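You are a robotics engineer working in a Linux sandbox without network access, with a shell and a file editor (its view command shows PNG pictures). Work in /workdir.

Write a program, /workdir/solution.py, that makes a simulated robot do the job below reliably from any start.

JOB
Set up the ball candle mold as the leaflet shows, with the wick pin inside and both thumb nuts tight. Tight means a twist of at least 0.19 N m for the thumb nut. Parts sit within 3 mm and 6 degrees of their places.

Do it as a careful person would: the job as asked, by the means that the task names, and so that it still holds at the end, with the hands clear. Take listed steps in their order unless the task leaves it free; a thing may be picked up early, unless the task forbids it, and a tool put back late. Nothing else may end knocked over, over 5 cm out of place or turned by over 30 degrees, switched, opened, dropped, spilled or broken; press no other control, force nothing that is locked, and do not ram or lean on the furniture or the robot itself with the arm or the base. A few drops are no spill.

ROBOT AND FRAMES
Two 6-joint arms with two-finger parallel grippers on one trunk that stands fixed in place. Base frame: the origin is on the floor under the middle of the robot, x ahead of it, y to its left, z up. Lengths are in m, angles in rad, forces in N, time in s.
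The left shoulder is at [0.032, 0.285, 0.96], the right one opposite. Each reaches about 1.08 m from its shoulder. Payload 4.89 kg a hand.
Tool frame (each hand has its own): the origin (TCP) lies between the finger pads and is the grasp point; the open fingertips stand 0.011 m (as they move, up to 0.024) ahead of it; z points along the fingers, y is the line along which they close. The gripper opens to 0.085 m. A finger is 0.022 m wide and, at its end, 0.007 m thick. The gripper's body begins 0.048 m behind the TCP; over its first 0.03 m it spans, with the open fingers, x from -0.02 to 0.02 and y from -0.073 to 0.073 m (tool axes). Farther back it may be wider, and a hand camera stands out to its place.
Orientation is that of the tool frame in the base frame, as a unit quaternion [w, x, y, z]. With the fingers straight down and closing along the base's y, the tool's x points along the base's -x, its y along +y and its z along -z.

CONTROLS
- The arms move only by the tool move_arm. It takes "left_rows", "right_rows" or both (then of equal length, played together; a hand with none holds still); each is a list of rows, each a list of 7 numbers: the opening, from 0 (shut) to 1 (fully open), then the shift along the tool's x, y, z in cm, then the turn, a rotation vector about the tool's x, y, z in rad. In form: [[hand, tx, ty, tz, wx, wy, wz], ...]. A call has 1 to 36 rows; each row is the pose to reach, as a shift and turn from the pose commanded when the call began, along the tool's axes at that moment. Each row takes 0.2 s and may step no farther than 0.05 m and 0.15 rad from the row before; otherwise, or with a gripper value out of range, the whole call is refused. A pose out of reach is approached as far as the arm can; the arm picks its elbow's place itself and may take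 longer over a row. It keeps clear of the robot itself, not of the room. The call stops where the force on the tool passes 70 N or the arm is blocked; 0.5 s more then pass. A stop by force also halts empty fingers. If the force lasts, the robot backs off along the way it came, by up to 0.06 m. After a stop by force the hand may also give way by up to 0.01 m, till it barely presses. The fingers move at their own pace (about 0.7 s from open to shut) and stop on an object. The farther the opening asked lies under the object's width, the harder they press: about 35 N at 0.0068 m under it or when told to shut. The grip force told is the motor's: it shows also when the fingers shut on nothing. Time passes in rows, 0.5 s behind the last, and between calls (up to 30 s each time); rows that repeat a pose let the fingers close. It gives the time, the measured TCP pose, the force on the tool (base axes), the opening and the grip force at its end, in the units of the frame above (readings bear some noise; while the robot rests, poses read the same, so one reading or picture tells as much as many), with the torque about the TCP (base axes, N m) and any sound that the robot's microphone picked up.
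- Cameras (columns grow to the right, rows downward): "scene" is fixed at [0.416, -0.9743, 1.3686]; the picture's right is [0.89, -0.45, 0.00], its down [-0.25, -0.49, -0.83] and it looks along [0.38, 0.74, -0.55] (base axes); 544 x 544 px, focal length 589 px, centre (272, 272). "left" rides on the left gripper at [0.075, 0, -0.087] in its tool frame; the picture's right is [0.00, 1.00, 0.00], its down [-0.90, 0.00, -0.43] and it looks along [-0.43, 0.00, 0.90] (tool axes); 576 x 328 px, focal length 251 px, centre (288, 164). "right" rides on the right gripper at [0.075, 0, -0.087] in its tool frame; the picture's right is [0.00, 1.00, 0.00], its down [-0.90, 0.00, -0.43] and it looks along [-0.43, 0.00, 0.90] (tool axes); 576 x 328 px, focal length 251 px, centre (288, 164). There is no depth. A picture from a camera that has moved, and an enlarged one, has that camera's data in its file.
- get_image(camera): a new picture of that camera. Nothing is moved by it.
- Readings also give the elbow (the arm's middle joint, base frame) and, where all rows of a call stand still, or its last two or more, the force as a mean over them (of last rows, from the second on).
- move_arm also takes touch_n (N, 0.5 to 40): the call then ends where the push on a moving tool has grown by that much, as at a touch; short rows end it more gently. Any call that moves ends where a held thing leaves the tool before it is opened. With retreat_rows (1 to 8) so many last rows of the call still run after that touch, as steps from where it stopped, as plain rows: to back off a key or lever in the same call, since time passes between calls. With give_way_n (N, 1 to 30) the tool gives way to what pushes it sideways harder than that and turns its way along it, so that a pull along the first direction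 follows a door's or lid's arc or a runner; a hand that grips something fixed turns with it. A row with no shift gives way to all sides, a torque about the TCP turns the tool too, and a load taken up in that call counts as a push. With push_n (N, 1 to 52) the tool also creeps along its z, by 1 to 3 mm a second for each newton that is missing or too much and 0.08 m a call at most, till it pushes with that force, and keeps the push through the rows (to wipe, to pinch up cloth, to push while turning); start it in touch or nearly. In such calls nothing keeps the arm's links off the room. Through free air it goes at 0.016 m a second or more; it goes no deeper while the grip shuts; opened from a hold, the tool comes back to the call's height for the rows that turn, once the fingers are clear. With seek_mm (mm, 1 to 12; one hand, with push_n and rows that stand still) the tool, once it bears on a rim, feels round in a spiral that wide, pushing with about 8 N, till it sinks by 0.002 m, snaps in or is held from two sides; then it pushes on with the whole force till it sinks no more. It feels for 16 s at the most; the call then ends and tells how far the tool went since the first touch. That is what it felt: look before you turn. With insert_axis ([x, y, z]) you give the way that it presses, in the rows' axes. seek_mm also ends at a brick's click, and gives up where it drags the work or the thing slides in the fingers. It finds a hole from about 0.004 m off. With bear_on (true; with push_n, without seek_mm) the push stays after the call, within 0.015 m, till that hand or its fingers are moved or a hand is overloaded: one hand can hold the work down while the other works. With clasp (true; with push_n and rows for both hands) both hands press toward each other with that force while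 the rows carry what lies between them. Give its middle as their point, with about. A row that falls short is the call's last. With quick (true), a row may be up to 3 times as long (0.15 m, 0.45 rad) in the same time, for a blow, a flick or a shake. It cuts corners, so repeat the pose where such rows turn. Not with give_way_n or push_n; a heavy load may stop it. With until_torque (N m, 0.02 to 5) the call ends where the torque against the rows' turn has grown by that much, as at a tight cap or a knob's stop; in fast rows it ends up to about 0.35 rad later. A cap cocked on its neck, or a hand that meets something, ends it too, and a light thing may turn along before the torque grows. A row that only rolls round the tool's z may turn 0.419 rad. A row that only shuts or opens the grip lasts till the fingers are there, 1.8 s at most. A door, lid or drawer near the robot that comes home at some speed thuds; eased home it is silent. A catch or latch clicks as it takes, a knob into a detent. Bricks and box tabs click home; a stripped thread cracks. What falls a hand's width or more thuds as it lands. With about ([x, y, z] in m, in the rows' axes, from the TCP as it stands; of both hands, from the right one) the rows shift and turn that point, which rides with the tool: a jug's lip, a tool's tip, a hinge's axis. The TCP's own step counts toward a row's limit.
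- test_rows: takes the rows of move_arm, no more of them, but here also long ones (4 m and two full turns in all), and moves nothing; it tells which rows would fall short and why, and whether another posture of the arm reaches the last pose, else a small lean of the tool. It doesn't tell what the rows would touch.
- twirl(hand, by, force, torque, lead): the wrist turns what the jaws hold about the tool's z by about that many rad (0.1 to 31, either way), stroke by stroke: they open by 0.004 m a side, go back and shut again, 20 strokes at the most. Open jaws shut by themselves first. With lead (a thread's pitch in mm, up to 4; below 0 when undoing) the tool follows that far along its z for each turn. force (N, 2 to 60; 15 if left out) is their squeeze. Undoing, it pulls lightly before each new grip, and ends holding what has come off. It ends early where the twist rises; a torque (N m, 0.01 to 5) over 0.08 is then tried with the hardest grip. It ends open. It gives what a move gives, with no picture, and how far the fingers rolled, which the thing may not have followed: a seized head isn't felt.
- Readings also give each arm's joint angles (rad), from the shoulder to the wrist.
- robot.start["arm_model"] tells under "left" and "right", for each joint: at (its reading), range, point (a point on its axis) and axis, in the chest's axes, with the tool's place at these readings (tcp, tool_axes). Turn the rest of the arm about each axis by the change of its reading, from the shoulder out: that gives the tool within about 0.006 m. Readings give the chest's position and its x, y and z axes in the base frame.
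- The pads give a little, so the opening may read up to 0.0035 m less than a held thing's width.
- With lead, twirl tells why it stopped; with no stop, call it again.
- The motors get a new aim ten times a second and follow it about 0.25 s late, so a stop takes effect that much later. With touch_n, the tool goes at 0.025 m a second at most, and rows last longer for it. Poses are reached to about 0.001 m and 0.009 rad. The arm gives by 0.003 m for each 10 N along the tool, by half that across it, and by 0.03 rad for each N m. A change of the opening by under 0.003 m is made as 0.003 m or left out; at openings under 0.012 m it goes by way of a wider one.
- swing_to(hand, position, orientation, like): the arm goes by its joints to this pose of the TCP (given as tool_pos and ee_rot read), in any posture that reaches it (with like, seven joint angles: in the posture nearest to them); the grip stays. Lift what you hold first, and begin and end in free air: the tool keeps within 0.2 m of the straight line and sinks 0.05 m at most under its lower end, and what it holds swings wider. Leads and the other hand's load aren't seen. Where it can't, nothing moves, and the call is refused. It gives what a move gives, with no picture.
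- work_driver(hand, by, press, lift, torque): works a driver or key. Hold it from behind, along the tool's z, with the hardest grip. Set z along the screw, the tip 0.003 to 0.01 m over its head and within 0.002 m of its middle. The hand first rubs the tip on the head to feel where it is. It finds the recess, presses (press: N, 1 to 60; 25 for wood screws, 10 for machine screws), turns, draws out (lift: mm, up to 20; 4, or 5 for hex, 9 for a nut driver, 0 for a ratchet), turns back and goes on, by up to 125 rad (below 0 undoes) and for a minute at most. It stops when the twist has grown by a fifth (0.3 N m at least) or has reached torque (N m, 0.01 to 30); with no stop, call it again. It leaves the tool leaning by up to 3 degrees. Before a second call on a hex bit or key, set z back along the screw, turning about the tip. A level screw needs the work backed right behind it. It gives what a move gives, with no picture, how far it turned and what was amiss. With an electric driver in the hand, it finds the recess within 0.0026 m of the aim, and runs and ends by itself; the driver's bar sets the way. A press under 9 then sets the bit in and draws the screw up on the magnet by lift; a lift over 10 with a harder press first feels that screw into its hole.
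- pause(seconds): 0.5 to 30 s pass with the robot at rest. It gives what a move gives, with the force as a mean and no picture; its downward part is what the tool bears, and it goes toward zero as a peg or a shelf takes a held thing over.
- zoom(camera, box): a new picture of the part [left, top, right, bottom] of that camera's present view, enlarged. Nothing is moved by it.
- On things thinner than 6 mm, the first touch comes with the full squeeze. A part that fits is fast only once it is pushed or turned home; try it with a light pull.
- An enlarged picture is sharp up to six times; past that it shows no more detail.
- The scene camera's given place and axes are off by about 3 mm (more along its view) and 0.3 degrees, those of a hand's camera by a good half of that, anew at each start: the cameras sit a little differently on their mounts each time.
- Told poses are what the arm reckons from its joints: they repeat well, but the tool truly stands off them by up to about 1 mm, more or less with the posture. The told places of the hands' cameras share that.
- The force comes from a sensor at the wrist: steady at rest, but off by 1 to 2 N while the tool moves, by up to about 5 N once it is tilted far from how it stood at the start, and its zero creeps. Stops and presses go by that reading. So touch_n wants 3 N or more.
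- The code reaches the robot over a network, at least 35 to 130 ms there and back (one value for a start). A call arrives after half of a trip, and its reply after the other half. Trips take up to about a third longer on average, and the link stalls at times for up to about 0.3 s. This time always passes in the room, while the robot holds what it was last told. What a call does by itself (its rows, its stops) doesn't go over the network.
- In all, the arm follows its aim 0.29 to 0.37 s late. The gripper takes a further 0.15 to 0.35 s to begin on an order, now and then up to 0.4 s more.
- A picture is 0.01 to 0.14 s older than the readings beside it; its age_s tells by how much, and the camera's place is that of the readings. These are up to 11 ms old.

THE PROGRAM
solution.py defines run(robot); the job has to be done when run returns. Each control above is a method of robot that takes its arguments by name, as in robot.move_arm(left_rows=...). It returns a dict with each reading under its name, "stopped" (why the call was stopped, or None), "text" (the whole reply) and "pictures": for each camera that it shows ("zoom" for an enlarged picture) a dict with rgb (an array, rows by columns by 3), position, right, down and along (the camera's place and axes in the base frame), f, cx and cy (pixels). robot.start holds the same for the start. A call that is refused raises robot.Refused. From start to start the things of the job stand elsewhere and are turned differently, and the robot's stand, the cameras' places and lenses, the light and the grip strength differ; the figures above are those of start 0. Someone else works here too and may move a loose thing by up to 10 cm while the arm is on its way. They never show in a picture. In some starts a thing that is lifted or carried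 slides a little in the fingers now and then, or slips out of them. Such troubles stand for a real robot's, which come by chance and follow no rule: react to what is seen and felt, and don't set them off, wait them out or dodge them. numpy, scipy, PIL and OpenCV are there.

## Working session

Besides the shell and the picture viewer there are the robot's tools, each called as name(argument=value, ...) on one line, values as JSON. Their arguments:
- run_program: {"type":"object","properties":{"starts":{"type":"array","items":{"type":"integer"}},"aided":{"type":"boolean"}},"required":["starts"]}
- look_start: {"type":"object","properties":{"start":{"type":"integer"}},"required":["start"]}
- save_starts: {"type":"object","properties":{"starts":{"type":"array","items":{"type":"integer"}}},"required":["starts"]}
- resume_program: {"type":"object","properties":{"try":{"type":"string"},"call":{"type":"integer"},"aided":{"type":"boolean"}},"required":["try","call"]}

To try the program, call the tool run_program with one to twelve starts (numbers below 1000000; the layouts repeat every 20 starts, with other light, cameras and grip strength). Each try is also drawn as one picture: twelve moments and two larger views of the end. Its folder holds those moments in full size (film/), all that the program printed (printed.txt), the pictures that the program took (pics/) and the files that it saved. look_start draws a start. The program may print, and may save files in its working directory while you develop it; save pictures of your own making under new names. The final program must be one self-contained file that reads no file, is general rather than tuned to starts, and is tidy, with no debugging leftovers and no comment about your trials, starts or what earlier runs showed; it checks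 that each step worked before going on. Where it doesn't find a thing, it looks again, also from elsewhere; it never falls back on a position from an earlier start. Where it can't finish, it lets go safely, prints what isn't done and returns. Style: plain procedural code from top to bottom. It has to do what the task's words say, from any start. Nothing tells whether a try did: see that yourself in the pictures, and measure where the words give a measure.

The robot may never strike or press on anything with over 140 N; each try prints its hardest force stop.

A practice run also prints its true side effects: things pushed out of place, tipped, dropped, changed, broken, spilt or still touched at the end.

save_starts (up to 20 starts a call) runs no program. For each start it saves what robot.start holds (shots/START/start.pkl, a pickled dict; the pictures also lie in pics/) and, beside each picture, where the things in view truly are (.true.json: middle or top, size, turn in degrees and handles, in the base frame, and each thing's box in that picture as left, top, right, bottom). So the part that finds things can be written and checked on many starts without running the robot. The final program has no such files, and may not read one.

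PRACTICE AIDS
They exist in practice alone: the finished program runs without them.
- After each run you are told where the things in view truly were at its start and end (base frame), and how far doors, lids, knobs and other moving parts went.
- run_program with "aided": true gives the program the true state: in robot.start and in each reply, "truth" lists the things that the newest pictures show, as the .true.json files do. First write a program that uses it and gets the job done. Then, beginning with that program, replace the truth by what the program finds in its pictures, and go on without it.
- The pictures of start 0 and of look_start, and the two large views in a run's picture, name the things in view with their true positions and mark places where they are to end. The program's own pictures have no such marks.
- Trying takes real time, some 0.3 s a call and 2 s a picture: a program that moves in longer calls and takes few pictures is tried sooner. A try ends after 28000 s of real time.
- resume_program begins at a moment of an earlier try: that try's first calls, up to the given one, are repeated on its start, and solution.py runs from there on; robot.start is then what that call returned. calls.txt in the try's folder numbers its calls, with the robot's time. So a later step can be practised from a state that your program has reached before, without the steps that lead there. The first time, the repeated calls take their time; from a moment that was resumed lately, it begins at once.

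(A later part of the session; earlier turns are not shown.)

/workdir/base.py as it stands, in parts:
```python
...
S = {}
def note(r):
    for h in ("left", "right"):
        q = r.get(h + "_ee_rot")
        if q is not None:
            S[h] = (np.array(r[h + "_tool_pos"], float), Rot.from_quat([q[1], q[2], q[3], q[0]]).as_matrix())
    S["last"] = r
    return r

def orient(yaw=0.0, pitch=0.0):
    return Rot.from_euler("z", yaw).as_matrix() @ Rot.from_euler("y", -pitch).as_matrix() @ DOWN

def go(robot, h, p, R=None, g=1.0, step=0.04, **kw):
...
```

View /tmp/a.png

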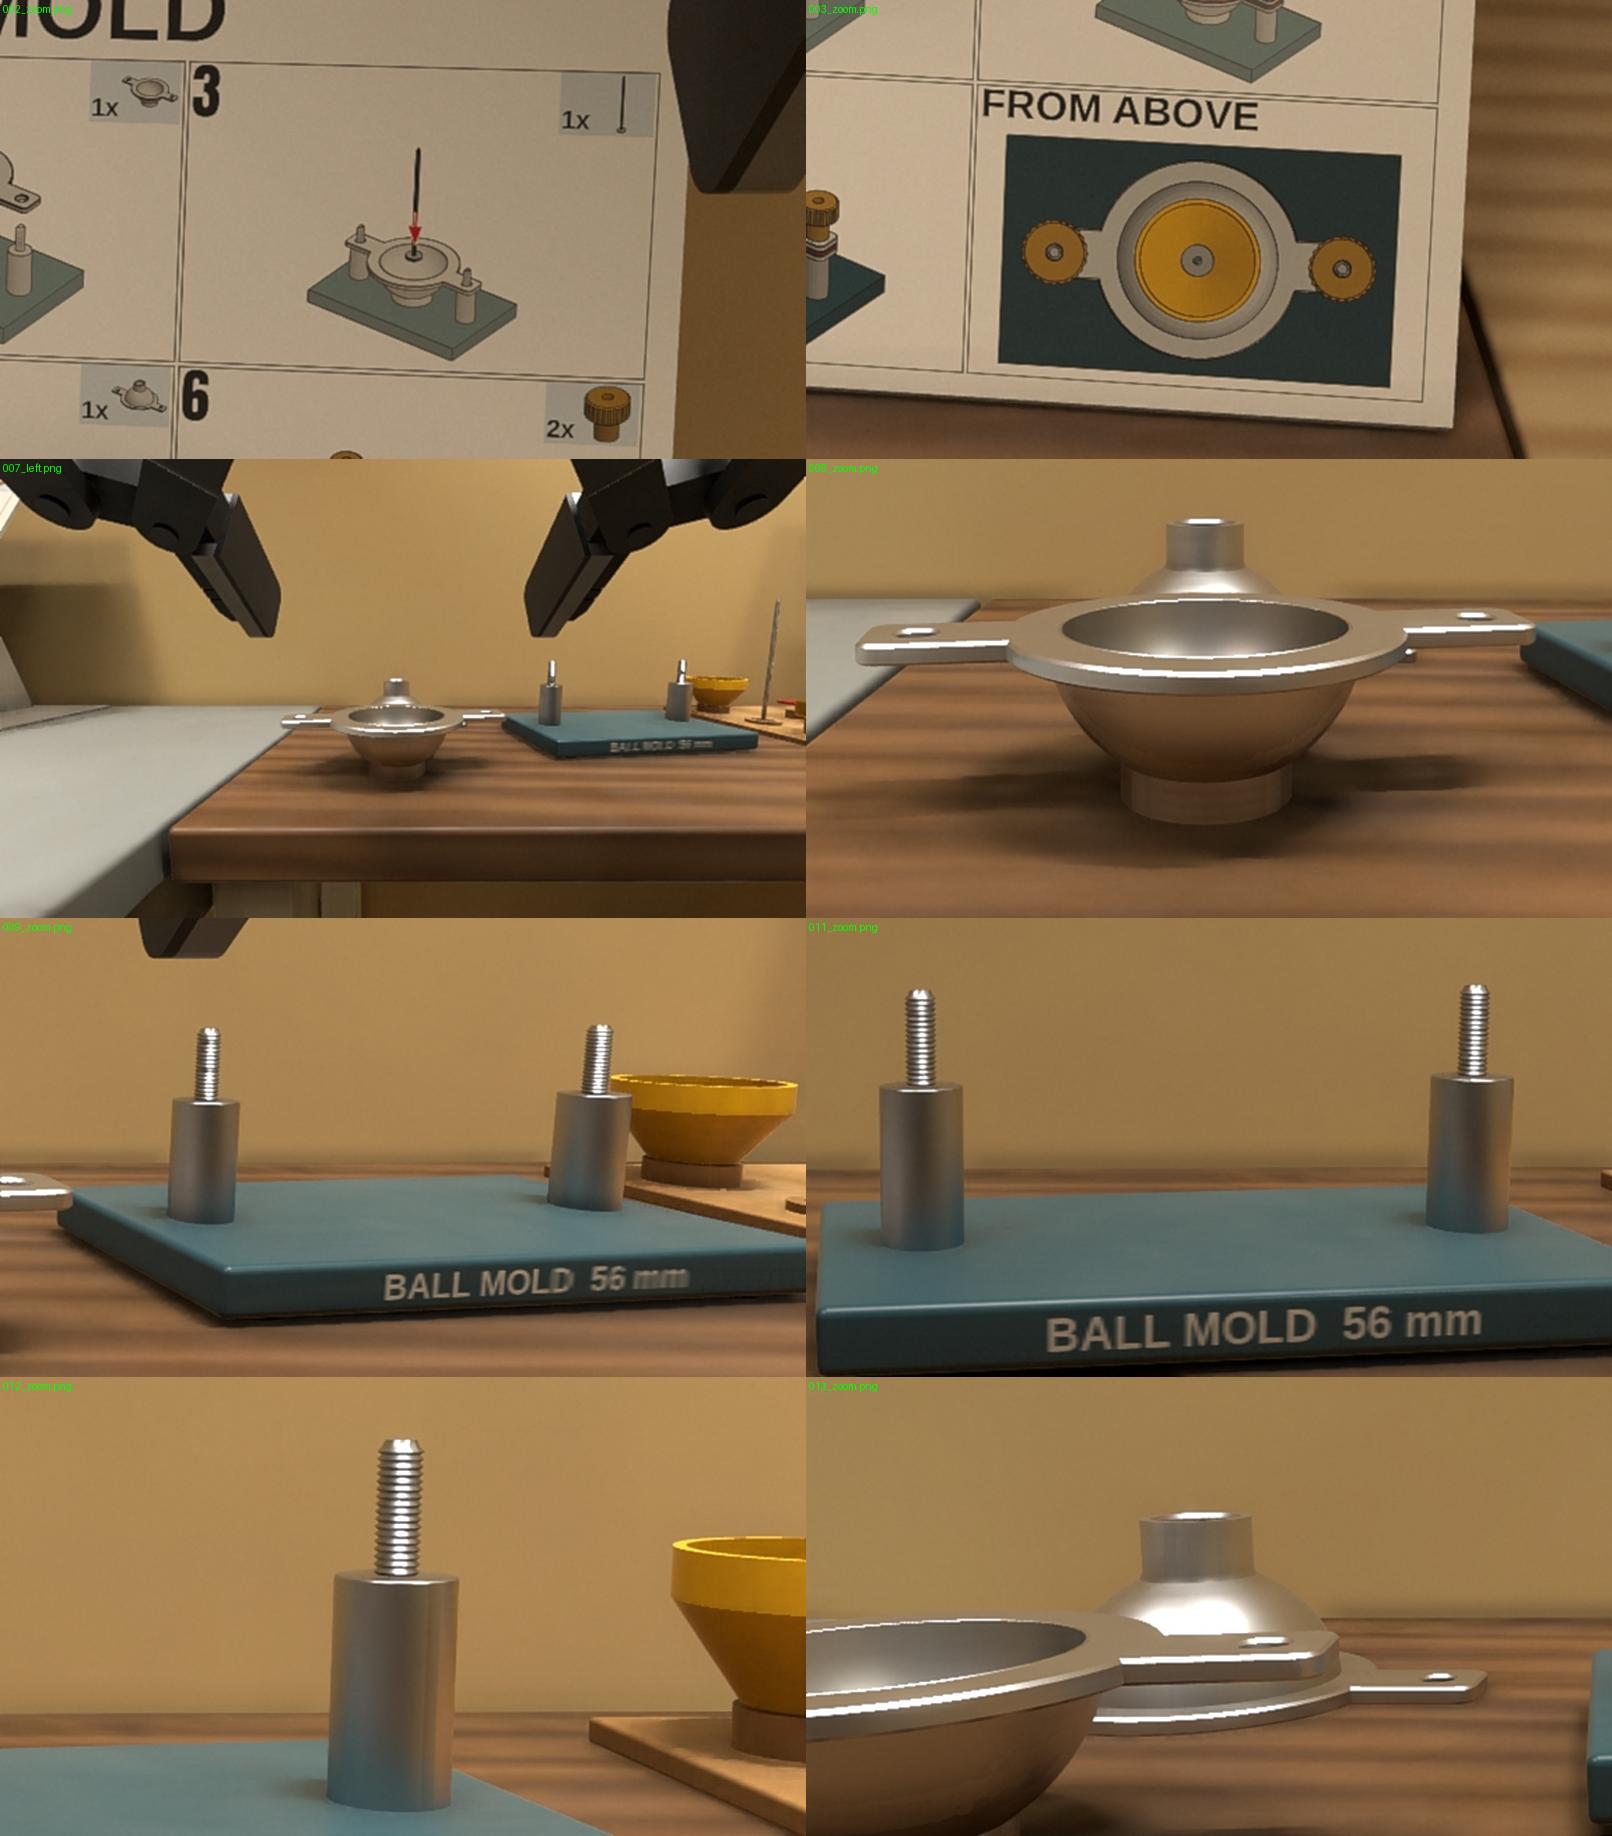

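View /tmp/b.png

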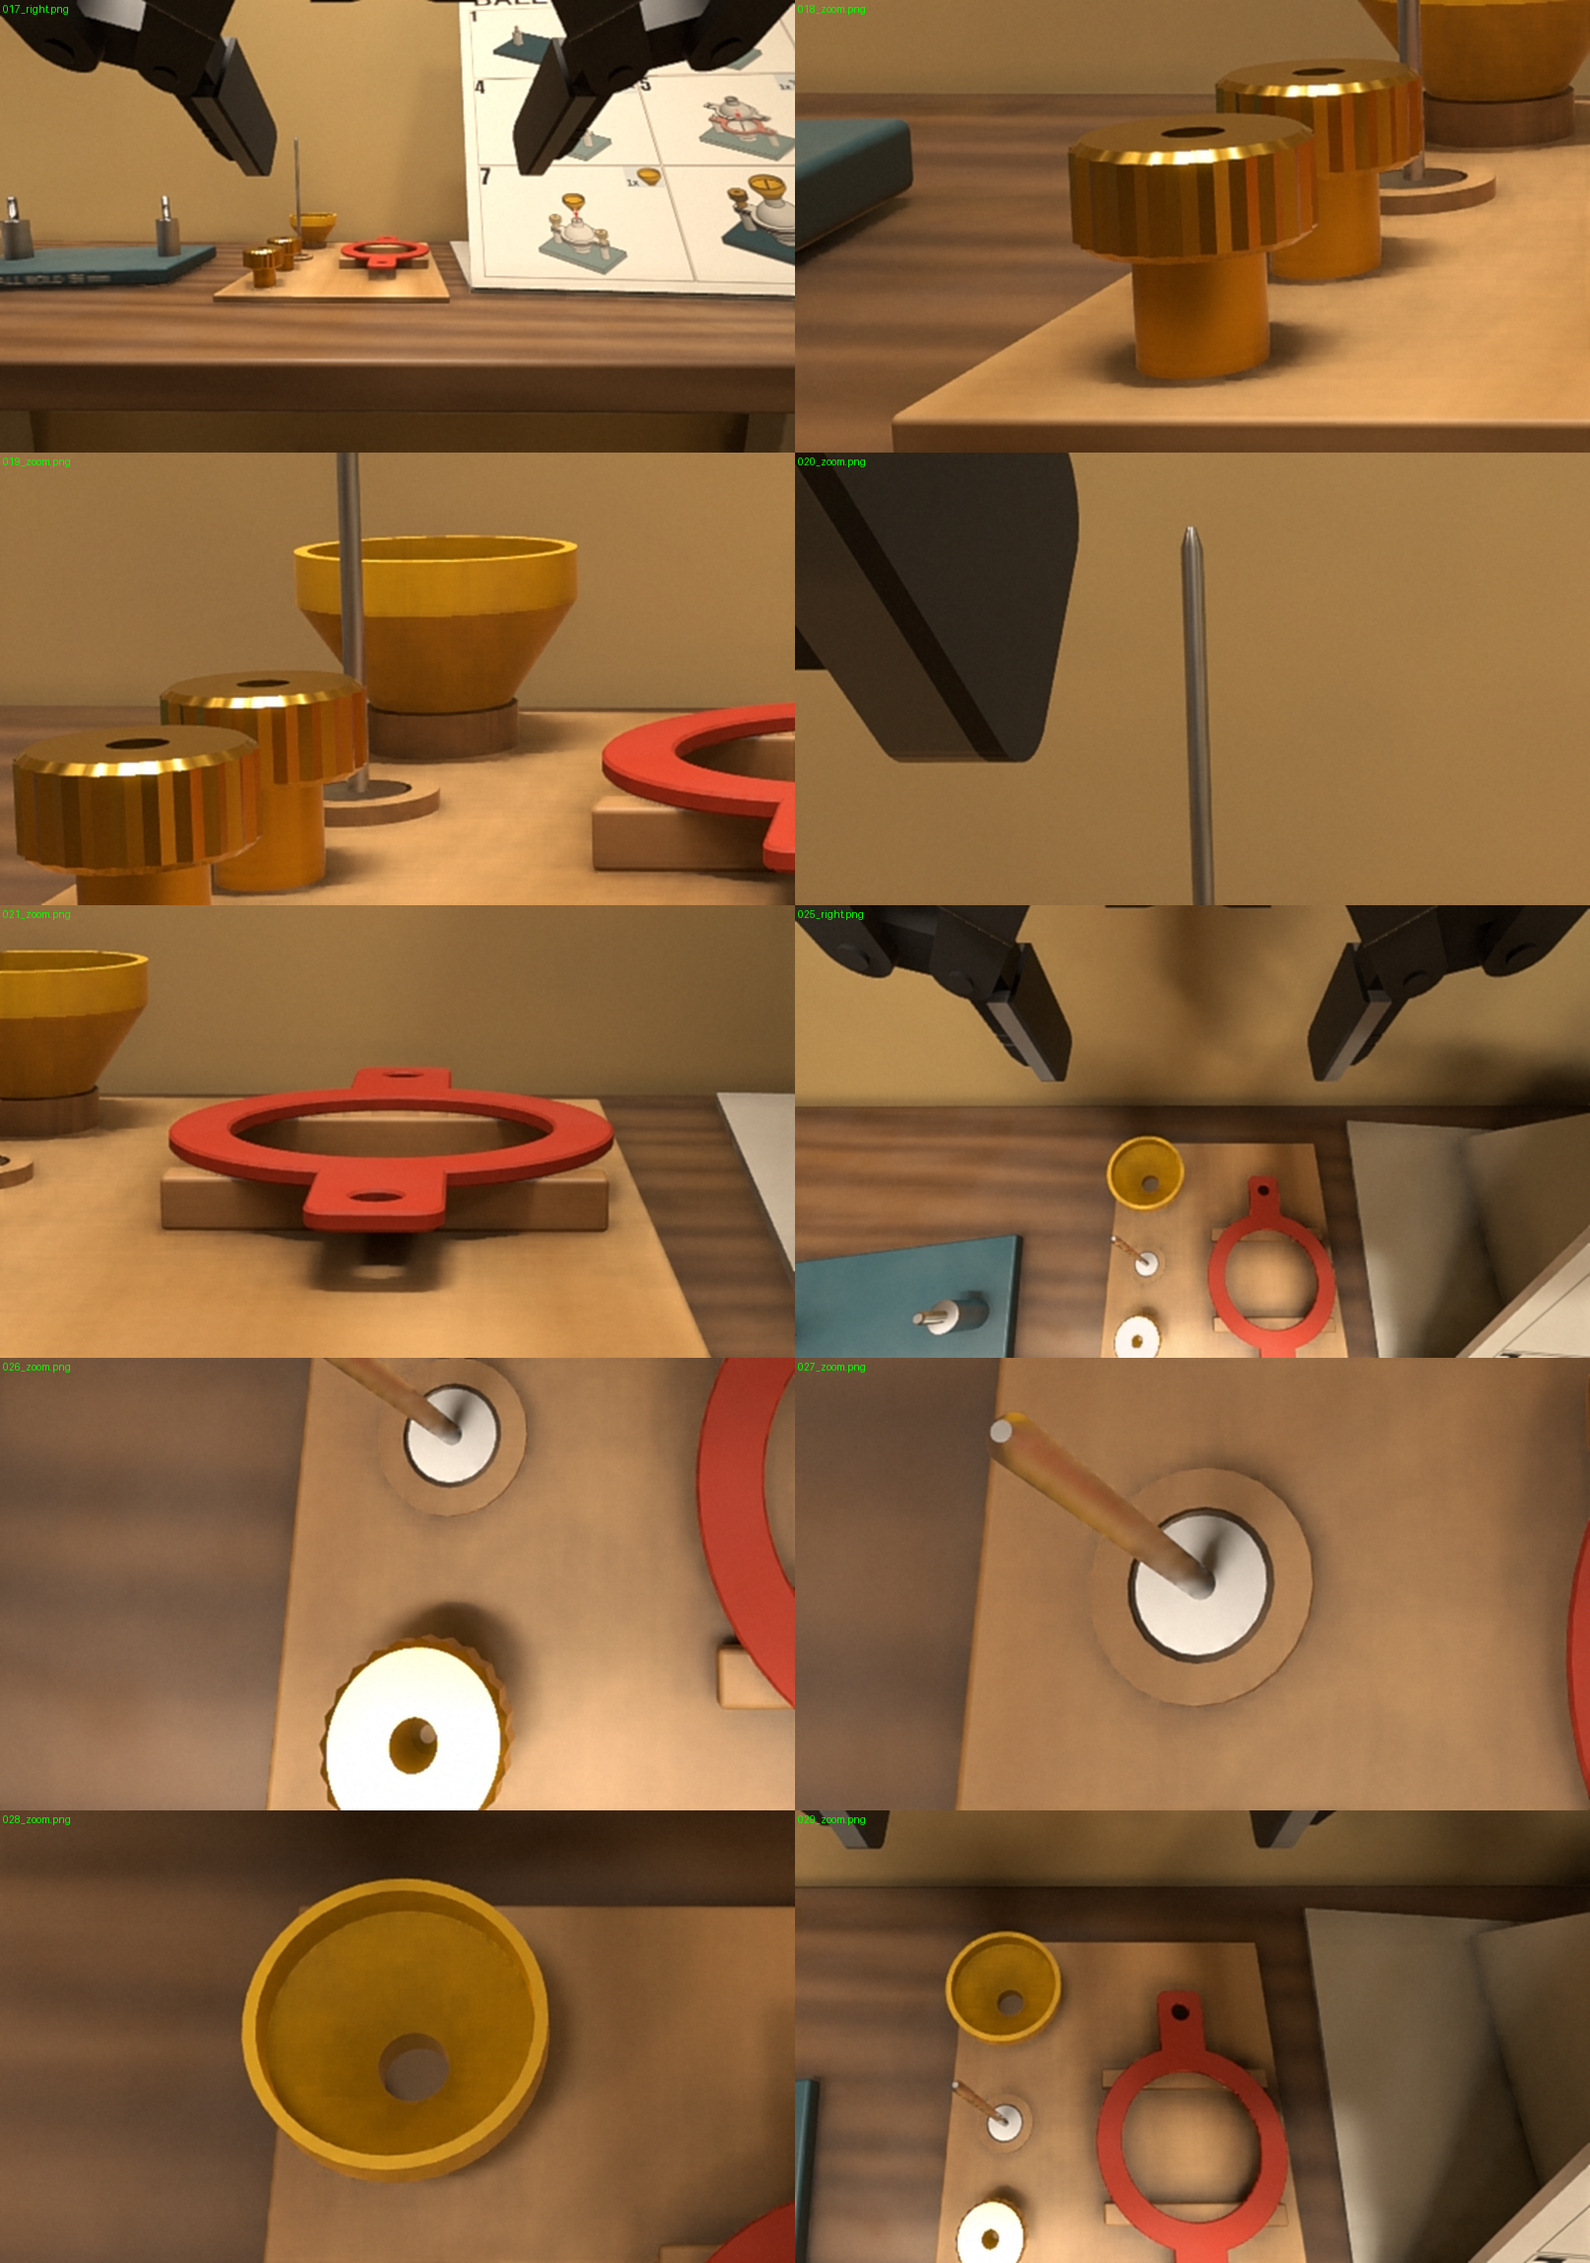

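```bash
cd /workdir; cat > dev.py <<'E'
import json, numpy as np, cv2
from PIL import Image
def load(f):
    f=f.replace('.png','').replace('.json','')
    d=json.load(open(f+'.json'))
    p={k:(np.array(v) if isinstance(v,list) else v) for k,v in d.items()}
    p['rgb']=np.array(Image.open(f+'.png').convert('RGB'))
    return p
def ray(p,u,v):
    return p['along']+p['right']*(u-p['cx'])/p['f']+p['down']*(v-p['cy'])/p['f']
def on_z(p,u,v,z):
    d=ray(p,u,v); return p['position']+d*(z-p['position'][2])/d[2]
def on_x(p,u,v,x):
    d=ray(p,u,v); return p['position']+d*(x-p['position'][0])/d[0]
E
python3 - <<'E'
from dev import *
np.set_printoptions(precision=4,suppress=True)
P='runs/003_start0/pics/'
def m(f,pts,x,ox,oy):
    p=load(P+f)
    for n,(a,b) in pts.items():
        u=576-(a-ox)/1.4; v=328-(b-oy)/1.4
        print(f,n,on_x(p,u,v,x))
m('012_zoom',dict(tipL=(384,1440),tipR=(417,1440),chL=(378,1451),chR=(423,1451),sbL=(375,1577),shL=(333,1580),shR=(459,1580),botL=(327,1800),botR=(451,1802)),0.8456,0,1377)
m('008_zoom',dict(flL=(1006,643),flR=(1408,638),flLb=(1006,662),inL=(1062,629),inR=(1349,627),footL=(1121,808),footR=(1291,803),footTop=(1121,764),earL=(857,645),earR=(1535,625)),0.77,806,459)
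m('013_zoom',dict(nL=(1140,1521),nR=(1252,1516),nLb=(1143,1578),nRb=(1254,1574)),0.89,806,1377)
m('018_zoom',dict(hL=(1084,150),hR=(1334,140),hLb=(1089,248),hRb=(1336,236),sL=(1152,372),sR=(1287,364),hoL=(1178,134),hoR=(1242,132)),0.791,806,0)
m('019_zoom',dict(L=(298,560),R=(585,553),Lb=(302,615),Rb=(584,606),kL=(377,712),kR=(516,707),rT=(525,710),rB=(525,760)),0.926,0,459)
m('020_zoom',dict(tip=(1207,535),L=(1197,556),R=(1219,556)),0.874,806,459)
m('021_zoom',dict(L=(308,1230),R=(451,1230),Lb=(308,1246)),0.801,0,918)
P='runs/002_start0/pics/'
def mz(f,pts,z,ox,oy):
    p=load(P+f);o={}
    for n,(a,b) in pts.items():
        o[n]=on_z(p,(a-ox)/1.4,(b-oy)/1.4,z); print(f,n,o[n])
    return o
o=mz('016_zoom',dict(h1=(1072,566),h2=(1370,524),h1a=(1060,566),h1b=(1084,566),e1=(1060,541),e2=(1066,592),c1=(1199,530),c2=(1237,530)),0.774,806,459)
print(np.linalg.norm(o['h1']-o['h2']),np.linalg.norm(o['e1']-o['e2']))
o=mz('016_zoom',dict(c1=(1199,530),c2=(1237,530)),0.745,806,459)
o=mz('016_zoom',dict(c1=(1196,820),c2=(1250,820),i1=(1203,820),i2=(1243,820)),0.782,806,459)
o=mz('016_zoom',dict(c1=(1160,775),c2=(1283,775),h1=(1112,773),h2=(1330,775)),0.744,806,459)
o=mz('015_zoom',dict(h1=(310,596),h2=(325,778),a=(302,596),b=(319,596),e1=(291,600),e2=(331,600)),0.757,0,459)
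P='runs/003_start0/pics/'
p=load(P+'025_right'); print(on_z(p,576-(1000-806)/1.4,328-(1122-918)/1.4,0.74))
p=load(P+'017_right'); print(on_z(p,576-(400)/1.4,328-(368)/1.4,0.74))
p=load(P+'007_left'); print(on_z(p,576-(172)/1.4,328-(828-459)/1.4,0.74))
p=load(P+'028_zoom'); print([on_z(p,576-a/1.4,328-(b-1836)/1.4,z) for a,b,z in ((384,2097,0.757),(456,2097,0.757),(245,2060,0.78),(556,2050,0.78),(259,2060,0.78))])
E
cat > reach.py <<'E'
import json, numpy as np
def rmax(z): return np.hypot(np.sqrt(0.8172**2-(z+0.242-0.96)**2)+0.1,0.1333)
print([ (z,round(rmax(z),3)) for z in (0.76,0.8,0.82,0.86,0.9,0.95)])
L=np.array([0.06,0.42]);R=np.array([0.06,-0.42])
for s in range(20):
    T={}
    for c in ['scene','left','right']:
        for t in json.load(open(f'shots/{s}/pics/000_{c}.true.json'))['things']: T[t['name']]=t
    st=T['mold stand'];c=np.array(st['centre'][:2]);a=np.radians(st['yaw']);u=np.array([np.cos(a),np.sin(a)])*0.054
    n=lambda v:round(float(np.linalg.norm(v)),3)
    print(s,st['yaw'],'centre L,R',n(c-L),n(c-R),'Rstud R',n(c+u-R),'Lstud L,R',n(c-u-L),n(c-u-R),'dome',n(T['domed mold half']['centre'][:2]-L),'cup',n(T['yellow pouring cup']['centre'][:2]-R))
E
python3 reach.py
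```

```text
012_zoom tipL [ 0.8456 -0.0686  0.8006]
012_zoom tipR [ 0.8456 -0.0729  0.8006]
012_zoom chL [ 0.8456 -0.0678  0.7992]
012_zoom chR [ 0.8456 -0.0738  0.7992]
012_zoom sbL [ 0.8456 -0.068   0.7824]
012_zoom shL [ 0.8456 -0.0624  0.782 ]
012_zoom shR [ 0.8456 -0.0792  0.7819]
012_zoom botL [ 0.8456 -0.0626  0.7521]
012_zoom botR [ 0.8456 -0.0794  0.7517]
008_zoom flL [0.77   0.1941 0.7684]
008_zoom flR [0.77   0.1147 0.7692]
008_zoom flLb [0.77   0.1942 0.7646]
008_zoom inL [0.77   0.183  0.7712]
008_zoom inR [0.77   0.1264 0.7715]
008_zoom footL [0.77   0.1719 0.7345]
008_zoom footR [0.77   0.1376 0.7355]
008_zoom footTop [0.77   0.1718 0.7436]
008_zoom earL [0.77   0.2235 0.7681]
008_zoom earR [0.77   0.0898 0.7718]
013_zoom nL [0.89   0.1705 0.7792]
013_zoom nR [0.89   0.1445 0.7802]
013_zoom nLb [0.89   0.1706 0.7658]
013_zoom nRb [0.89   0.1448 0.7667]
018_zoom hL [ 0.791  -0.1589  0.7698]
018_zoom hR [ 0.791  -0.1861  0.771 ]
018_zoom hLb [ 0.791  -0.1588  0.7589]
018_zoom hRb [ 0.791  -0.1859  0.7604]
018_zoom sL [ 0.791 -0.165  0.745]
018_zoom sR [ 0.791  -0.1799  0.746 ]
018_zoom hoL [ 0.791  -0.1692  0.7716]
018_zoom hoR [ 0.791  -0.1761  0.7719]
019_zoom L [ 0.926  -0.1478  0.7792]
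019_zoom R [ 0.926  -0.1971  0.7807]
019_zoom Lb [ 0.926  -0.1481  0.7697]
019_zoom Rb [ 0.926  -0.1967  0.7715]
019_zoom kL [ 0.926  -0.1605  0.7529]
019_zoom kR [ 0.926  -0.1846  0.7539]
019_zoom rT [ 0.926  -0.1862  0.7533]
019_zoom rB [ 0.926  -0.186   0.7445]
020_zoom tip [ 0.874  -0.1726  0.8528]
020_zoom L [ 0.874  -0.1711  0.8499]
020_zoom R [ 0.874  -0.1742  0.8499]
021_zoom L [ 0.801  -0.2405  0.7574]
021_zoom R [ 0.801  -0.26    0.7575]
021_zoom Lb [ 0.801  -0.2405  0.7552]
016_zoom h1 [0.7756 0.1003 0.774 ]
016_zoom h2 [0.7604 0.2091 0.774 ]
016_zoom h1a [0.7756 0.0959 0.774 ]
016_zoom h1b [0.7756 0.1048 0.774 ]
016_zoom e1 [0.7665 0.0969 0.774 ]
016_zoom e2 [0.7855 0.0971 0.774 ]
016_zoom c1 [0.7625 0.1476 0.774 ]
016_zoom c2 [0.7625 0.1613 0.774 ]
0.10976542873158757 0.01905075513226623
016_zoom c1 [0.7677 0.147  0.745 ]
016_zoom c2 [0.7677 0.1626 0.745 ]
016_zoom c1 [0.8863 0.1455 0.782 ]
016_zoom c2 [0.8863 0.1693 0.782 ]
016_zoom i1 [0.8863 0.1485 0.782 ]
016_zoom i2 [0.8863 0.1662 0.782 ]
016_zoom c1 [0.8883 0.1266 0.744 ]
016_zoom c2 [0.8882 0.1883 0.744 ]
016_zoom h1 [0.8871 0.1026 0.744 ]
016_zoom h2 [0.8882 0.2119 0.744 ]
015_zoom h1 [ 0.8103 -0.2497  0.757 ]
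015_zoom h2 [ 0.9199 -0.2498  0.757 ]
015_zoom a [ 0.8103 -0.2538  0.757 ]
015_zoom b [ 0.8103 -0.2452  0.757 ]
015_zoom e1 [ 0.8123 -0.2595  0.757 ]
015_zoom e2 [ 0.8125 -0.2393  0.757 ]
[ 0.996  -0.0327  0.74  ]
[ 0.703  -0.2604  0.74  ]
[0.6991 0.2439 0.74  ]
[array([ 0.9252, -0.1667,  0.757 ]), array([ 0.9252, -0.1789,  0.757 ]), array([ 0.9241, -0.1483,  0.78  ]), array([ 0.9256, -0.1964,  0.78  ]), array([ 0.9241, -0.1505,  0.78  ])]
[(0.76, np.float64(0.926)), (0.8, np.float64(0.923)), (0.82, np.float64(0.921)), (0.86, np.float64(0.915)), (0.9, np.float64(0.907)), (0.95, np.float64(0.894))]
0 -83.0 centre L,R 0.894 0.877 Rstud R 0.859 Lstud L,R 0.863 0.897 dome 0.871 cup 0.901
1 -77.0 centre L,R 0.876 0.849 Rstud R 0.837 Lstud L,R 0.839 0.865 dome 0.902 cup 0.898
2 -97.0 centre L,R 0.904 0.89 Rstud R 0.86 Lstud L,R 0.885 0.921 dome 0.89 cup 0.916
3 -92.0 centre L,R 0.888 0.845 Rstud R 0.821 Lstud L,R 0.863 0.872 dome 0.924 cup 0.85
4 -74.0 centre L,R 0.933 0.9 Rstud R 0.893 Lstud L,R 0.895 0.91 dome 0.872 cup 0.889
5 -89.0 centre L,R 0.888 0.86 Rstud R 0.838 Lstud L,R 0.861 0.885 dome 0.93 cup 0.886
6 -87.0 centre L,R 0.876 0.836 Rstud R 0.815 Lstud L,R 0.846 0.859 dome 0.894 cup 0.867
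7 -118.0 centre L,R 0.945 0.917 Rstud R 0.874 Lstud L,R 0.946 0.96 dome 0.891 cup 0.889
8 -83.0 centre L,R 0.901 0.887 Rstud R 0.87 Lstud L,R 0.87 0.907 dome 0.892 cup 0.882
9 -88.0 centre L,R 0.896 0.881 Rstud R 0.859 Lstud L,R 0.87 0.905 dome 0.911 cup 0.874
10 -96.0 centre L,R 0.947 0.918 Rstud R 0.891 Lstud L,R 0.928 0.947 dome 0.894 cup 0.88
11 -121.0 centre L,R 0.947 0.914 Rstud R 0.87 Lstud L,R 0.951 0.959 dome 0.906 cup 0.91
12 -89.0 centre L,R 0.872 0.854 Rstud R 0.831 Lstud L,R 0.846 0.88 dome 0.903 cup 0.868
13 -122.0 centre L,R 0.897 0.872 Rstud R 0.826 Lstud L,R 0.9 0.919 dome 0.884 cup 0.906
14 -90.0 centre L,R 0.892 0.853 Rstud R 0.83 Lstud L,R 0.866 0.878 dome 0.907 cup 0.895
15 -99.0 centre L,R 0.884 0.841 Rstud R 0.811 Lstud L,R 0.864 0.873 dome 0.89 cup 0.903
16 -69.0 centre L,R 0.933 0.905 Rstud R 0.903 Lstud L,R 0.892 0.911 dome 0.902 cup 0.891
17 -119.0 centre L,R 0.914 0.89 Rstud R 0.847 Lstud L,R 0.915 0.935 dome 0.877 cup 0.894
18 -75.0 centre L,R 0.887 0.852 Rstud R 0.843 Lstud L,R 0.849 0.865 dome 0.899 cup 0.897
19 -89.0 centre L,R 0.901 0.879 Rstud R 0.857 Lstud L,R 0.874 0.904 dome 0.917 cup 0.889
```

```bash
cd /workdir; cat >> base.py <<'E'

def show(tag, h):
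    r = S["last"]; p, R = S[h]
    print(tag, "t", r["t"], "p", np.round(p, 4), "F", r[h + "_contact_force"], "M", r[h + "_moment"], "w", r[h + "_opening"], "gf", r[h + "_gripper_force"], "stop", r["stopped"], "q", r[h+"_joint angles"])

def hold(robot, h, g, n=1):
    return note(robot.move_arm(**{h + "_rows": [[g, 0, 0, 0, 0, 0, 0]] * n}))
E
cat base.py > solution.py; cat >> solution.py <<'E'

def run(robot):
    note(robot.start)
    for h in ("left","right"): S["f"+h]=robot.start["pictures"][h]["f"]
    h="right"
    go(robot,h,[0.76,-0.05,0.85],orient(),g=0.0); show("a",h)
    go(robot,h,[0.74,-0.05,0.78],orient(),g=0.0); show("a",h)
    r=go(robot,h,[0.74,-0.05,0.755],orient(),g=0.0,step=0.002,touch_n=3); show("touch table",h); print(r["text"])
    note(robot.pause(seconds=0.5)); show("pause",h)
    go(robot,h,[0.74,-0.05,0.86],orient(),g=0.5); show("a",h)
    p,R=S[h]
    for rad in (0.89,0.90,0.91,0.915,0.92):
        t=np.array([0.06+rad*np.cos(0.5),-0.42+rad*np.sin(0.5),0.84])
        print(rad,robot.test_rows(right_rows=[[0.5,*map(float,R.T@(t-p)*100),0,0,0]])["text"][:300])
    c=np.array([0.8456,-0.0722])
    go(robot,h,[*c,0.86],orient(),g=0.5); show("a",h)
    go(robot,h,[*c,0.86],orient(),g=0.5); show("a",h)
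    go(robot,h,[*c,0.785],orient(),g=0.5); show("a",h)
    hold(robot,h,0); show("grip",h)
    robot.get_image(camera="right")
    for k in range(3):
        go(robot,h,S[h][0]+[-0.01,0,0],orient(),g=0.0,step=0.005,touch_n=25); show("pull",h)
    note(robot.pause(seconds=0.5)); show("pause",h)
    go(robot,h,S[h][0]+[0,0,0.01],orient(),g=0.0,step=0.005,touch_n=30); show("lift",h)
    note(robot.pause(seconds=0.5)); show("pause",h)
    go(robot,h,S[h][0]+[0,0,-0.01],orient(),g=0.0,step=0.005,touch_n=15); show("down",h)
    go(robot,h,S[h][0]+[-0.05,0,0],orient(),g=0.0,step=0.005,touch_n=25); show("pull",h)
    hold(robot,h,0.5); show("open",h)
    go(robot,h,S[h][0]+[0,0,0.1],orient(),g=0.5); show("up",h)
    r=note(robot.twirl(hand=h,by=3.0,lead=1.0)); print(r["text"])
    robot.get_image(camera="right")
E
```

```text
(no output)
```

run_program(starts=[0], aided=true)

```text
start 0: the program ran to its end; ended at 32 s after 27 calls; force stops 0; side effects: none; picture: runs/004_start0/film.png
truly, at the start (base frame, m): mold stand middle [0.839, -0.018, 0.771], turned -83.0 degrees; lower mold half middle [0.77, 0.153, 0.757], turned -82.0 degrees; wick pin middle [0.874, -0.172, 0.799], turned -90.0 degrees; red gasket middle [0.866, -0.25, 0.755], turned 0.0 degrees; domed mold half middle [0.89, 0.155, 0.761], turned -91.0 degrees; yellow pouring cup middle [0.926, -0.172, 0.762], turned -90.0 degrees; thumb nut middle [0.833, -0.172, 0.758], turned -90.0 degrees; thumb nut middle [0.791, -0.171, 0.758], turned -90.0 degrees; wick bar middle [0.628, 0.314, 0.746], turned 0.0 degrees; wick bar middle [0.628, 0.361, 0.746], turned 0.0 degrees; wick bar middle [0.628, 0.408, 0.746], turned 0.0 degrees; wick bar middle [0.628, 0.455, 0.746],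 turned 0.0 degrees; parts board middle [0.866, -0.22, 0.748], turned -90.0 degrees
truly, at the end (base frame, m): mold stand middle [0.79, -0.019, 0.771], turned -110.0 degrees; lower mold half middle [0.77, 0.153, 0.757], turned -82.0 degrees; wick pin middle [0.874, -0.172, 0.799], turned -90.0 degrees; red gasket middle [0.866, -0.25, 0.755], turned 0.0 degrees; domed mold half middle [0.89, 0.155, 0.761], turned -91.0 degrees; yellow pouring cup middle [0.926, -0.172, 0.762], turned -90.0 degrees; thumb nut middle [0.833, -0.172, 0.758], turned -90.0 degrees; thumb nut middle [0.791, -0.171, 0.758], turned -90.0 degrees; parts board middle [0.866, -0.22, 0.748], turned -90.0 degrees; wick bar middle [0.628, 0.314, 0.746], turned 0.0 degrees; wick bar middle [0.628, 0.361, 0.746], turned 0.0 degrees; wick bar middle [0.628, 0.408, 0.746], turned 0.0 degrees; wick bar middle [0.628, 0.455, 0.746], turned 0.0 degrees
 [0.26, 1.096, 0.0, 0.805, 1.901, 1.571, 0.262]
pull t 14.9 p [ 0.8375 -0.0731  0.7845] F [5.8, -1.8, 0.0] M [-0.02, -0.03, -0.2] w 0.0159 gf 34.4 stop None q [0.262, 1.07, 0.0, 0.86, 1.936, 1.573, 0.269]
pull t 16.2 p [ 0.827  -0.0731  0.7843] F [5.0, -1.1, -0.4] M [0.02, -0.05, -0.12] w 0.0159 gf 34.8 stop None q [0.265, 1.047, 0.0, 0.904, 1.948, 1.573, 0.269]
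pull t 17.6 p [ 0.8167 -0.0732  0.7842] F [4.1, -1.5, -0.3] M [0.03, 0.06, -0.03] w 0.0159 gf 35.1 stop None q [0.267, 1.016, 0.0, 0.969, 1.991, 1.569, 0.264]
pause t 18.6 p [ 0.8165 -0.0731  0.7842] F [3.4, -2.1, -0.6] M [-0.03, 0.08, -0.04] w 0.0159 gf 34.2 stop None q [0.267, 1.018, 0.0, 0.969, 1.988, 1.569, 0.264]
lift t 19.9 p [ 0.8157 -0.0726  0.7899] F [0.0, -0.1, -14.9] M [-0.75, 0.11, 0.0] w 0.0159 gf 35.3 stop None q [0.274, 1.018, 0.0, 0.944, 1.951, 1.59, 0.271]
pause t 21.0 p [ 0.816  -0.0726  0.7903] F [-0.1, -0.1, -14.7] M [-0.75, 0.1, 0.0] w 0.0159 gf 34.7 stop None q [0.274, 1.018, 0.0, 0.944, 1.953, 1.59, 0.271]
down t 22.3 p [ 0.8157 -0.0727  0.7847] F [-3.0, -3.7, -5.9] M [-0.24, 0.0, 0.09] w 0.0159 gf 34.5 stop None q [0.265, 1.014, 0.0, 0.974, 1.993, 1.559, 0.26]
pull t 25.2 p [ 0.7666 -0.0711  0.784 ] F [3.9, 0.4, -6.5] M [-0.16, 0.01, -0.08] w 0.0159 gf 34.7 stop None q [0.284, 0.908, 0.0, 1.187, 2.101, 1.562, 0.295]
open t 27.3 p [ 0.7666 -0.0711  0.7841] F [0.6, -0.2, -0.6] M [0.04, 0.1, 0.01] w 0.0423 gf 0.2 stop None q [0.284, 0.908, 0.0, 1.187, 2.101, 1.562, 0.295]
up t 28.6 p [ 0.7663 -0.0717  0.8856] F [-0.2, -0.2, -0.4] M [0.04, 0.0, 0.0] w 0.0423 gf 0.0 stop None q [0.286, 0.803, 0.0, 1.096, 1.895, 1.569, 0.281]
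t: 31.5
left_tool_pos: [0.5287, 0.1864, 1.049]
left_ee_rot: [-0.001, -0.001, 1.0, -0.001]
left_contact_force: [-0.1, 0.2, -0.3]
left_mean force: [0.0, 0.06, -0.34]
left_moment: [-0.03, -0.02, 0.0]
left_opening: 0.0852
left_gripper_force: 0.1
left_joint angles: [0.202, 0.061, 0.0, 1.751, 1.81, 1.569, 0.204]
left_elbow: [0.0838, 0.4079, 1.3839]
right_tool_pos: [0.7662, -0.0717, 0.8849]
right_ee_rot: [-0.003, -0.003, 1.0, 0.0]
right_contact_force: [0.2, -0.1, -0.3]
right_mean force: [0.09, -0.18, -0.28]
right_moment: [0.04, 0.03, 0.0]
right_opening: 0.0
right_gripper_force: 27.8
right_joint angles: [0.286, 0.805, 0.0, 1.098, 1.897, 1.569, 0.281]
right_elbow: [0.352, -0.3271, 1.255]
chest position: [-0.0001, -0.0002, 0.9602]
chest axes: [[1.0, 0.0, 0.0], [0.0, 1.0, 0.0], [0.0, 0.0, 1.0]]
fingers rolled: 0.0
strokes: 0
stopped: the jaws are shut, and hold nothing
```

```bash
cd /workdir; cat $(ls -d runs/* | tail -1)/printed.txt | grep -v "^left_\|^chest"
```

```text
a t 2.3 p [ 0.7599 -0.0502  0.8501] F [-0.1, -0.4, 0.2] M [0.05, 0.0, 0.0] w 0.0 gf 27.7 stop None q [0.314, 0.845, 0.0, 1.117, 1.962, 1.567, 0.316]
a t 3.4 p [ 0.7401 -0.0505  0.7797] F [0.2, -0.8, 0.0] M [0.1, 0.04, 0.01] w 0.0 gf 28.2 stop None q [0.325, 0.885, 0.0, 1.244, 2.135, 1.573, 0.326]
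touch table t 6.1 p [ 0.7405 -0.0502  0.7642] F [0.0, -0.4, 0.9] M [0.06, 0.03, 0.01] w 0.0 gf 27.8 stop stopped in row 11 (right hand): the force on the tool changed by as much as was asked; the commanded pose now lies on the row's line, as far along as the tool got q [0.325, 0.909, 0.0, 1.239, 2.145, 1.573, 0.326]
t: 6.1
right_tool_pos: [0.7405, -0.0502, 0.7642]
right_ee_rot: [-0.002, 0.001, 1.0, -0.002]
right_contact_force: [0.0, -0.4, 0.9]
right_moment: [0.06, 0.03, 0.01]
right_opening: 0.0
right_gripper_force: 27.8
right_joint angles: [0.325, 0.909, 0.0, 1.239, 2.145, 1.573, 0.326]
right_elbow: [0.376, -0.306, 1.2212]
right joints allow a turn about the tool's z of: [2.618, -3.316]
stopped in row 11 (right hand): the force on the tool changed by as much as was asked; the commanded pose now lies on the row's line, as far along as the tool got
pause t 7.2 p [ 0.7405 -0.0502  0.7642] F [0.3, -0.2, 0.5] M [0.03, 0.04, 0.0] w 0.0 gf 27.5 stop None q [0.325, 0.909, 0.0, 1.239, 2.145, 1.573, 0.326]
a t 8.5 p [ 0.7393 -0.0498  0.8599] F [0.6, -0.8, -0.9] M [0.12, 0.09, -0.02] w 0.0423 gf 0.1 stop None q [0.325, 0.791, 0.0, 1.192, 1.986, 1.567, 0.325]
0.89 every row is in reach
0.9 every row is in reach
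0.91 every row is in reach
0.915 every row is in reach
0.92 every row is in reach
a t 10.0 p [ 0.8454 -0.0723  0.8592] F [-0.1, -0.1, -0.3] M [-0.01, -0.03, 0.01] w 0.0423 gf 0.1 stop None q [0.262, 1.033, 0.0, 0.731, 1.759, 1.574, 0.253]
a t 10.9 p [ 0.8459 -0.0715  0.8607] F [-0.3, -0.5, 0.1] M [0.07, -0.03, -0.01] w 0.0423 gf 0.0 stop None q [0.262, 1.025, 0.0, 0.749, 1.782, 1.574, 0.262]
a t 12.0 p [ 0.8458 -0.0721  0.7851] F [-0.2, -0.3, 0.3] M [0.03, -0.02, 0.02] w 0.0423 gf 0.1 stop None q [0.26, 1.096, 0.0, 0.805, 1.901, 1.569, 0.26]
grip t 13.6 p [ 0.8459 -0.0731  0.7848] F [-0.4, -3.3, 0.4] M [0.13, 0.05, -0.01] w 0.0156 gf 34.7 stop None q [0.26, 1.096, 0.0, 0.805, 1.901, 1.571, 0.262]
pull t 14.9 p [ 0.8375 -0.0731  0.7845] F [5.8, -1.8, 0.0] M [-0.02, -0.03, -0.2] w 0.0159 gf 34.4 stop None q [0.262, 1.07, 0.0, 0.86, 1.936, 1.573, 0.269]
pull t 16.2 p [ 0.827  -0.0731  0.7843] F [5.0, -1.1, -0.4] M [0.02, -0.05, -0.12] w 0.0159 gf 34.8 stop None q [0.265, 1.047, 0.0, 0.904, 1.948, 1.573, 0.269]
pull t 17.6 p [ 0.8167 -0.0732  0.7842] F [4.1, -1.5, -0.3] M [0.03, 0.06, -0.03] w 0.0159 gf 35.1 stop None q [0.267, 1.016, 0.0, 0.969, 1.991, 1.569, 0.264]
pause t 18.6 p [ 0.8165 -0.0731  0.7842] F [3.4, -2.1, -0.6] M [-0.03, 0.08, -0.04] w 0.0159 gf 34.2 stop None q [0.267, 1.018, 0.0, 0.969, 1.988, 1.569, 0.264]
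lift t 19.9 p [ 0.8157 -0.0726  0.7899] F [0.0, -0.1, -14.9] M [-0.75, 0.11, 0.0] w 0.0159 gf 35.3 stop None q [0.274, 1.018, 0.0, 0.944, 1.951, 1.59, 0.271]
pause t 21.0 p [ 0.816  -0.0726  0.7903] F [-0.1, -0.1, -14.7] M [-0.75, 0.1, 0.0] w 0.0159 gf 34.7 stop None q [0.274, 1.018, 0.0, 0.944, 1.953, 1.59, 0.271]
down t 22.3 p [ 0.8157 -0.0727  0.7847] F [-3.0, -3.7, -5.9] M [-0.24, 0.0, 0.09] w 0.0159 gf 34.5 stop None q [0.265, 1.014, 0.0, 0.974, 1.993, 1.559, 0.26]
pull t 25.2 p [ 0.7666 -0.0711  0.784 ] F [3.9, 0.4, -6.5] M [-0.16, 0.01, -0.08] w 0.0159 gf 34.7 stop None q [0.284, 0.908, 0.0, 1.187, 2.101, 1.562, 0.295]
open t 27.3 p [ 0.7666 -0.0711  0.7841] F [0.6, -0.2, -0.6] M [0.04, 0.1, 0.01] w 0.0423 gf 0.2 stop None q [0.284, 0.908, 0.0, 1.187, 2.101, 1.562, 0.295]
up t 28.6 p [ 0.7663 -0.0717  0.8856] F [-0.2, -0.2, -0.4] M [0.04, 0.0, 0.0] w 0.0423 gf 0.0 stop None q [0.286, 0.803, 0.0, 1.096, 1.895, 1.569, 0.281]
t: 31.5
right_tool_pos: [0.7662, -0.0717, 0.8849]
right_ee_rot: [-0.003, -0.003, 1.0, 0.0]
right_contact_force: [0.2, -0.1, -0.3]
right_mean force: [0.09, -0.18, -0.28]
right_moment: [0.04, 0.03, 0.0]
right_opening: 0.0
right_gripper_force: 27.8
right_joint angles: [0.286, 0.805, 0.0, 1.098, 1.897, 1.569, 0.281]
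right_elbow: [0.352, -0.3271, 1.255]
fingers rolled: 0.0
strokes: 0
stopped: the jaws are shut, and hold nothing
```

```bash
cd /workdir; cat base.py > solution.py; cat >> solution.py <<'E'

def run(robot):
    note(robot.start)
    for h in ("left","right"): S["f"+h]=robot.start["pictures"][h]["f"]
    h="right"
    def err(tag,p,R):
        print(tag, np.round((S[h][0]-p)*1000,1), np.round(Rot.from_matrix(S[h][1]@R.T).as_rotvec()*1000), S["last"]["t"])
    for T,R in (([0.85,-0.05,0.88],orient()),([0.80,-0.15,0.88],orient(0.3,0.3))):
        T=np.array(T)
        go(robot,h,T,R,g=0.5); err("arrive",T,R)
        note(robot.pause(seconds=1.0)); err("pause",T,R)
        note(robot.pause(seconds=2.0)); err("pause",T,R)
        for k in range(4):
            go(robot,h,T,R,g=0.5); err("again",T,R)
        for ax in range(3):
            for s in (1,1,1,1,-1,-1,-1,-1):
                d=np.zeros(3); d[ax]=0.0003*s
                note(robot.move_arm(right_rows=[[0.5,*map(float,R.T@d*100),0,0,0]])); err(f"step {ax} {s}",T,R)
        for k in range(6):
            d=R.T@[0,0,-0.001]*100
            note(robot.move_arm(right_rows=[[0.5,*map(float,d*j),0,0,0] for j in (1,2,3)])); err(f"down",T,R)
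    c=np.array([0.8456,-0.0722])
    go(robot,h,[*c,0.86],orient(),g=0.5); show("a",h)
    go(robot,h,[*c,0.785],orient(),g=0.5); show("a",h)
    hold(robot,h,0); show("grip",h)
    go(robot,h,S[h][0]+[-0.09,0,0],orient(0.5),g=0.0,step=0.005,touch_n=25); show("pull",h)
    hold(robot,h,0.5); show("open",h)
    go(robot,h,S[h][0]+[0,0,0.1],orient(),g=0.5); show("up",h)
E
```

```text
(no output)
```

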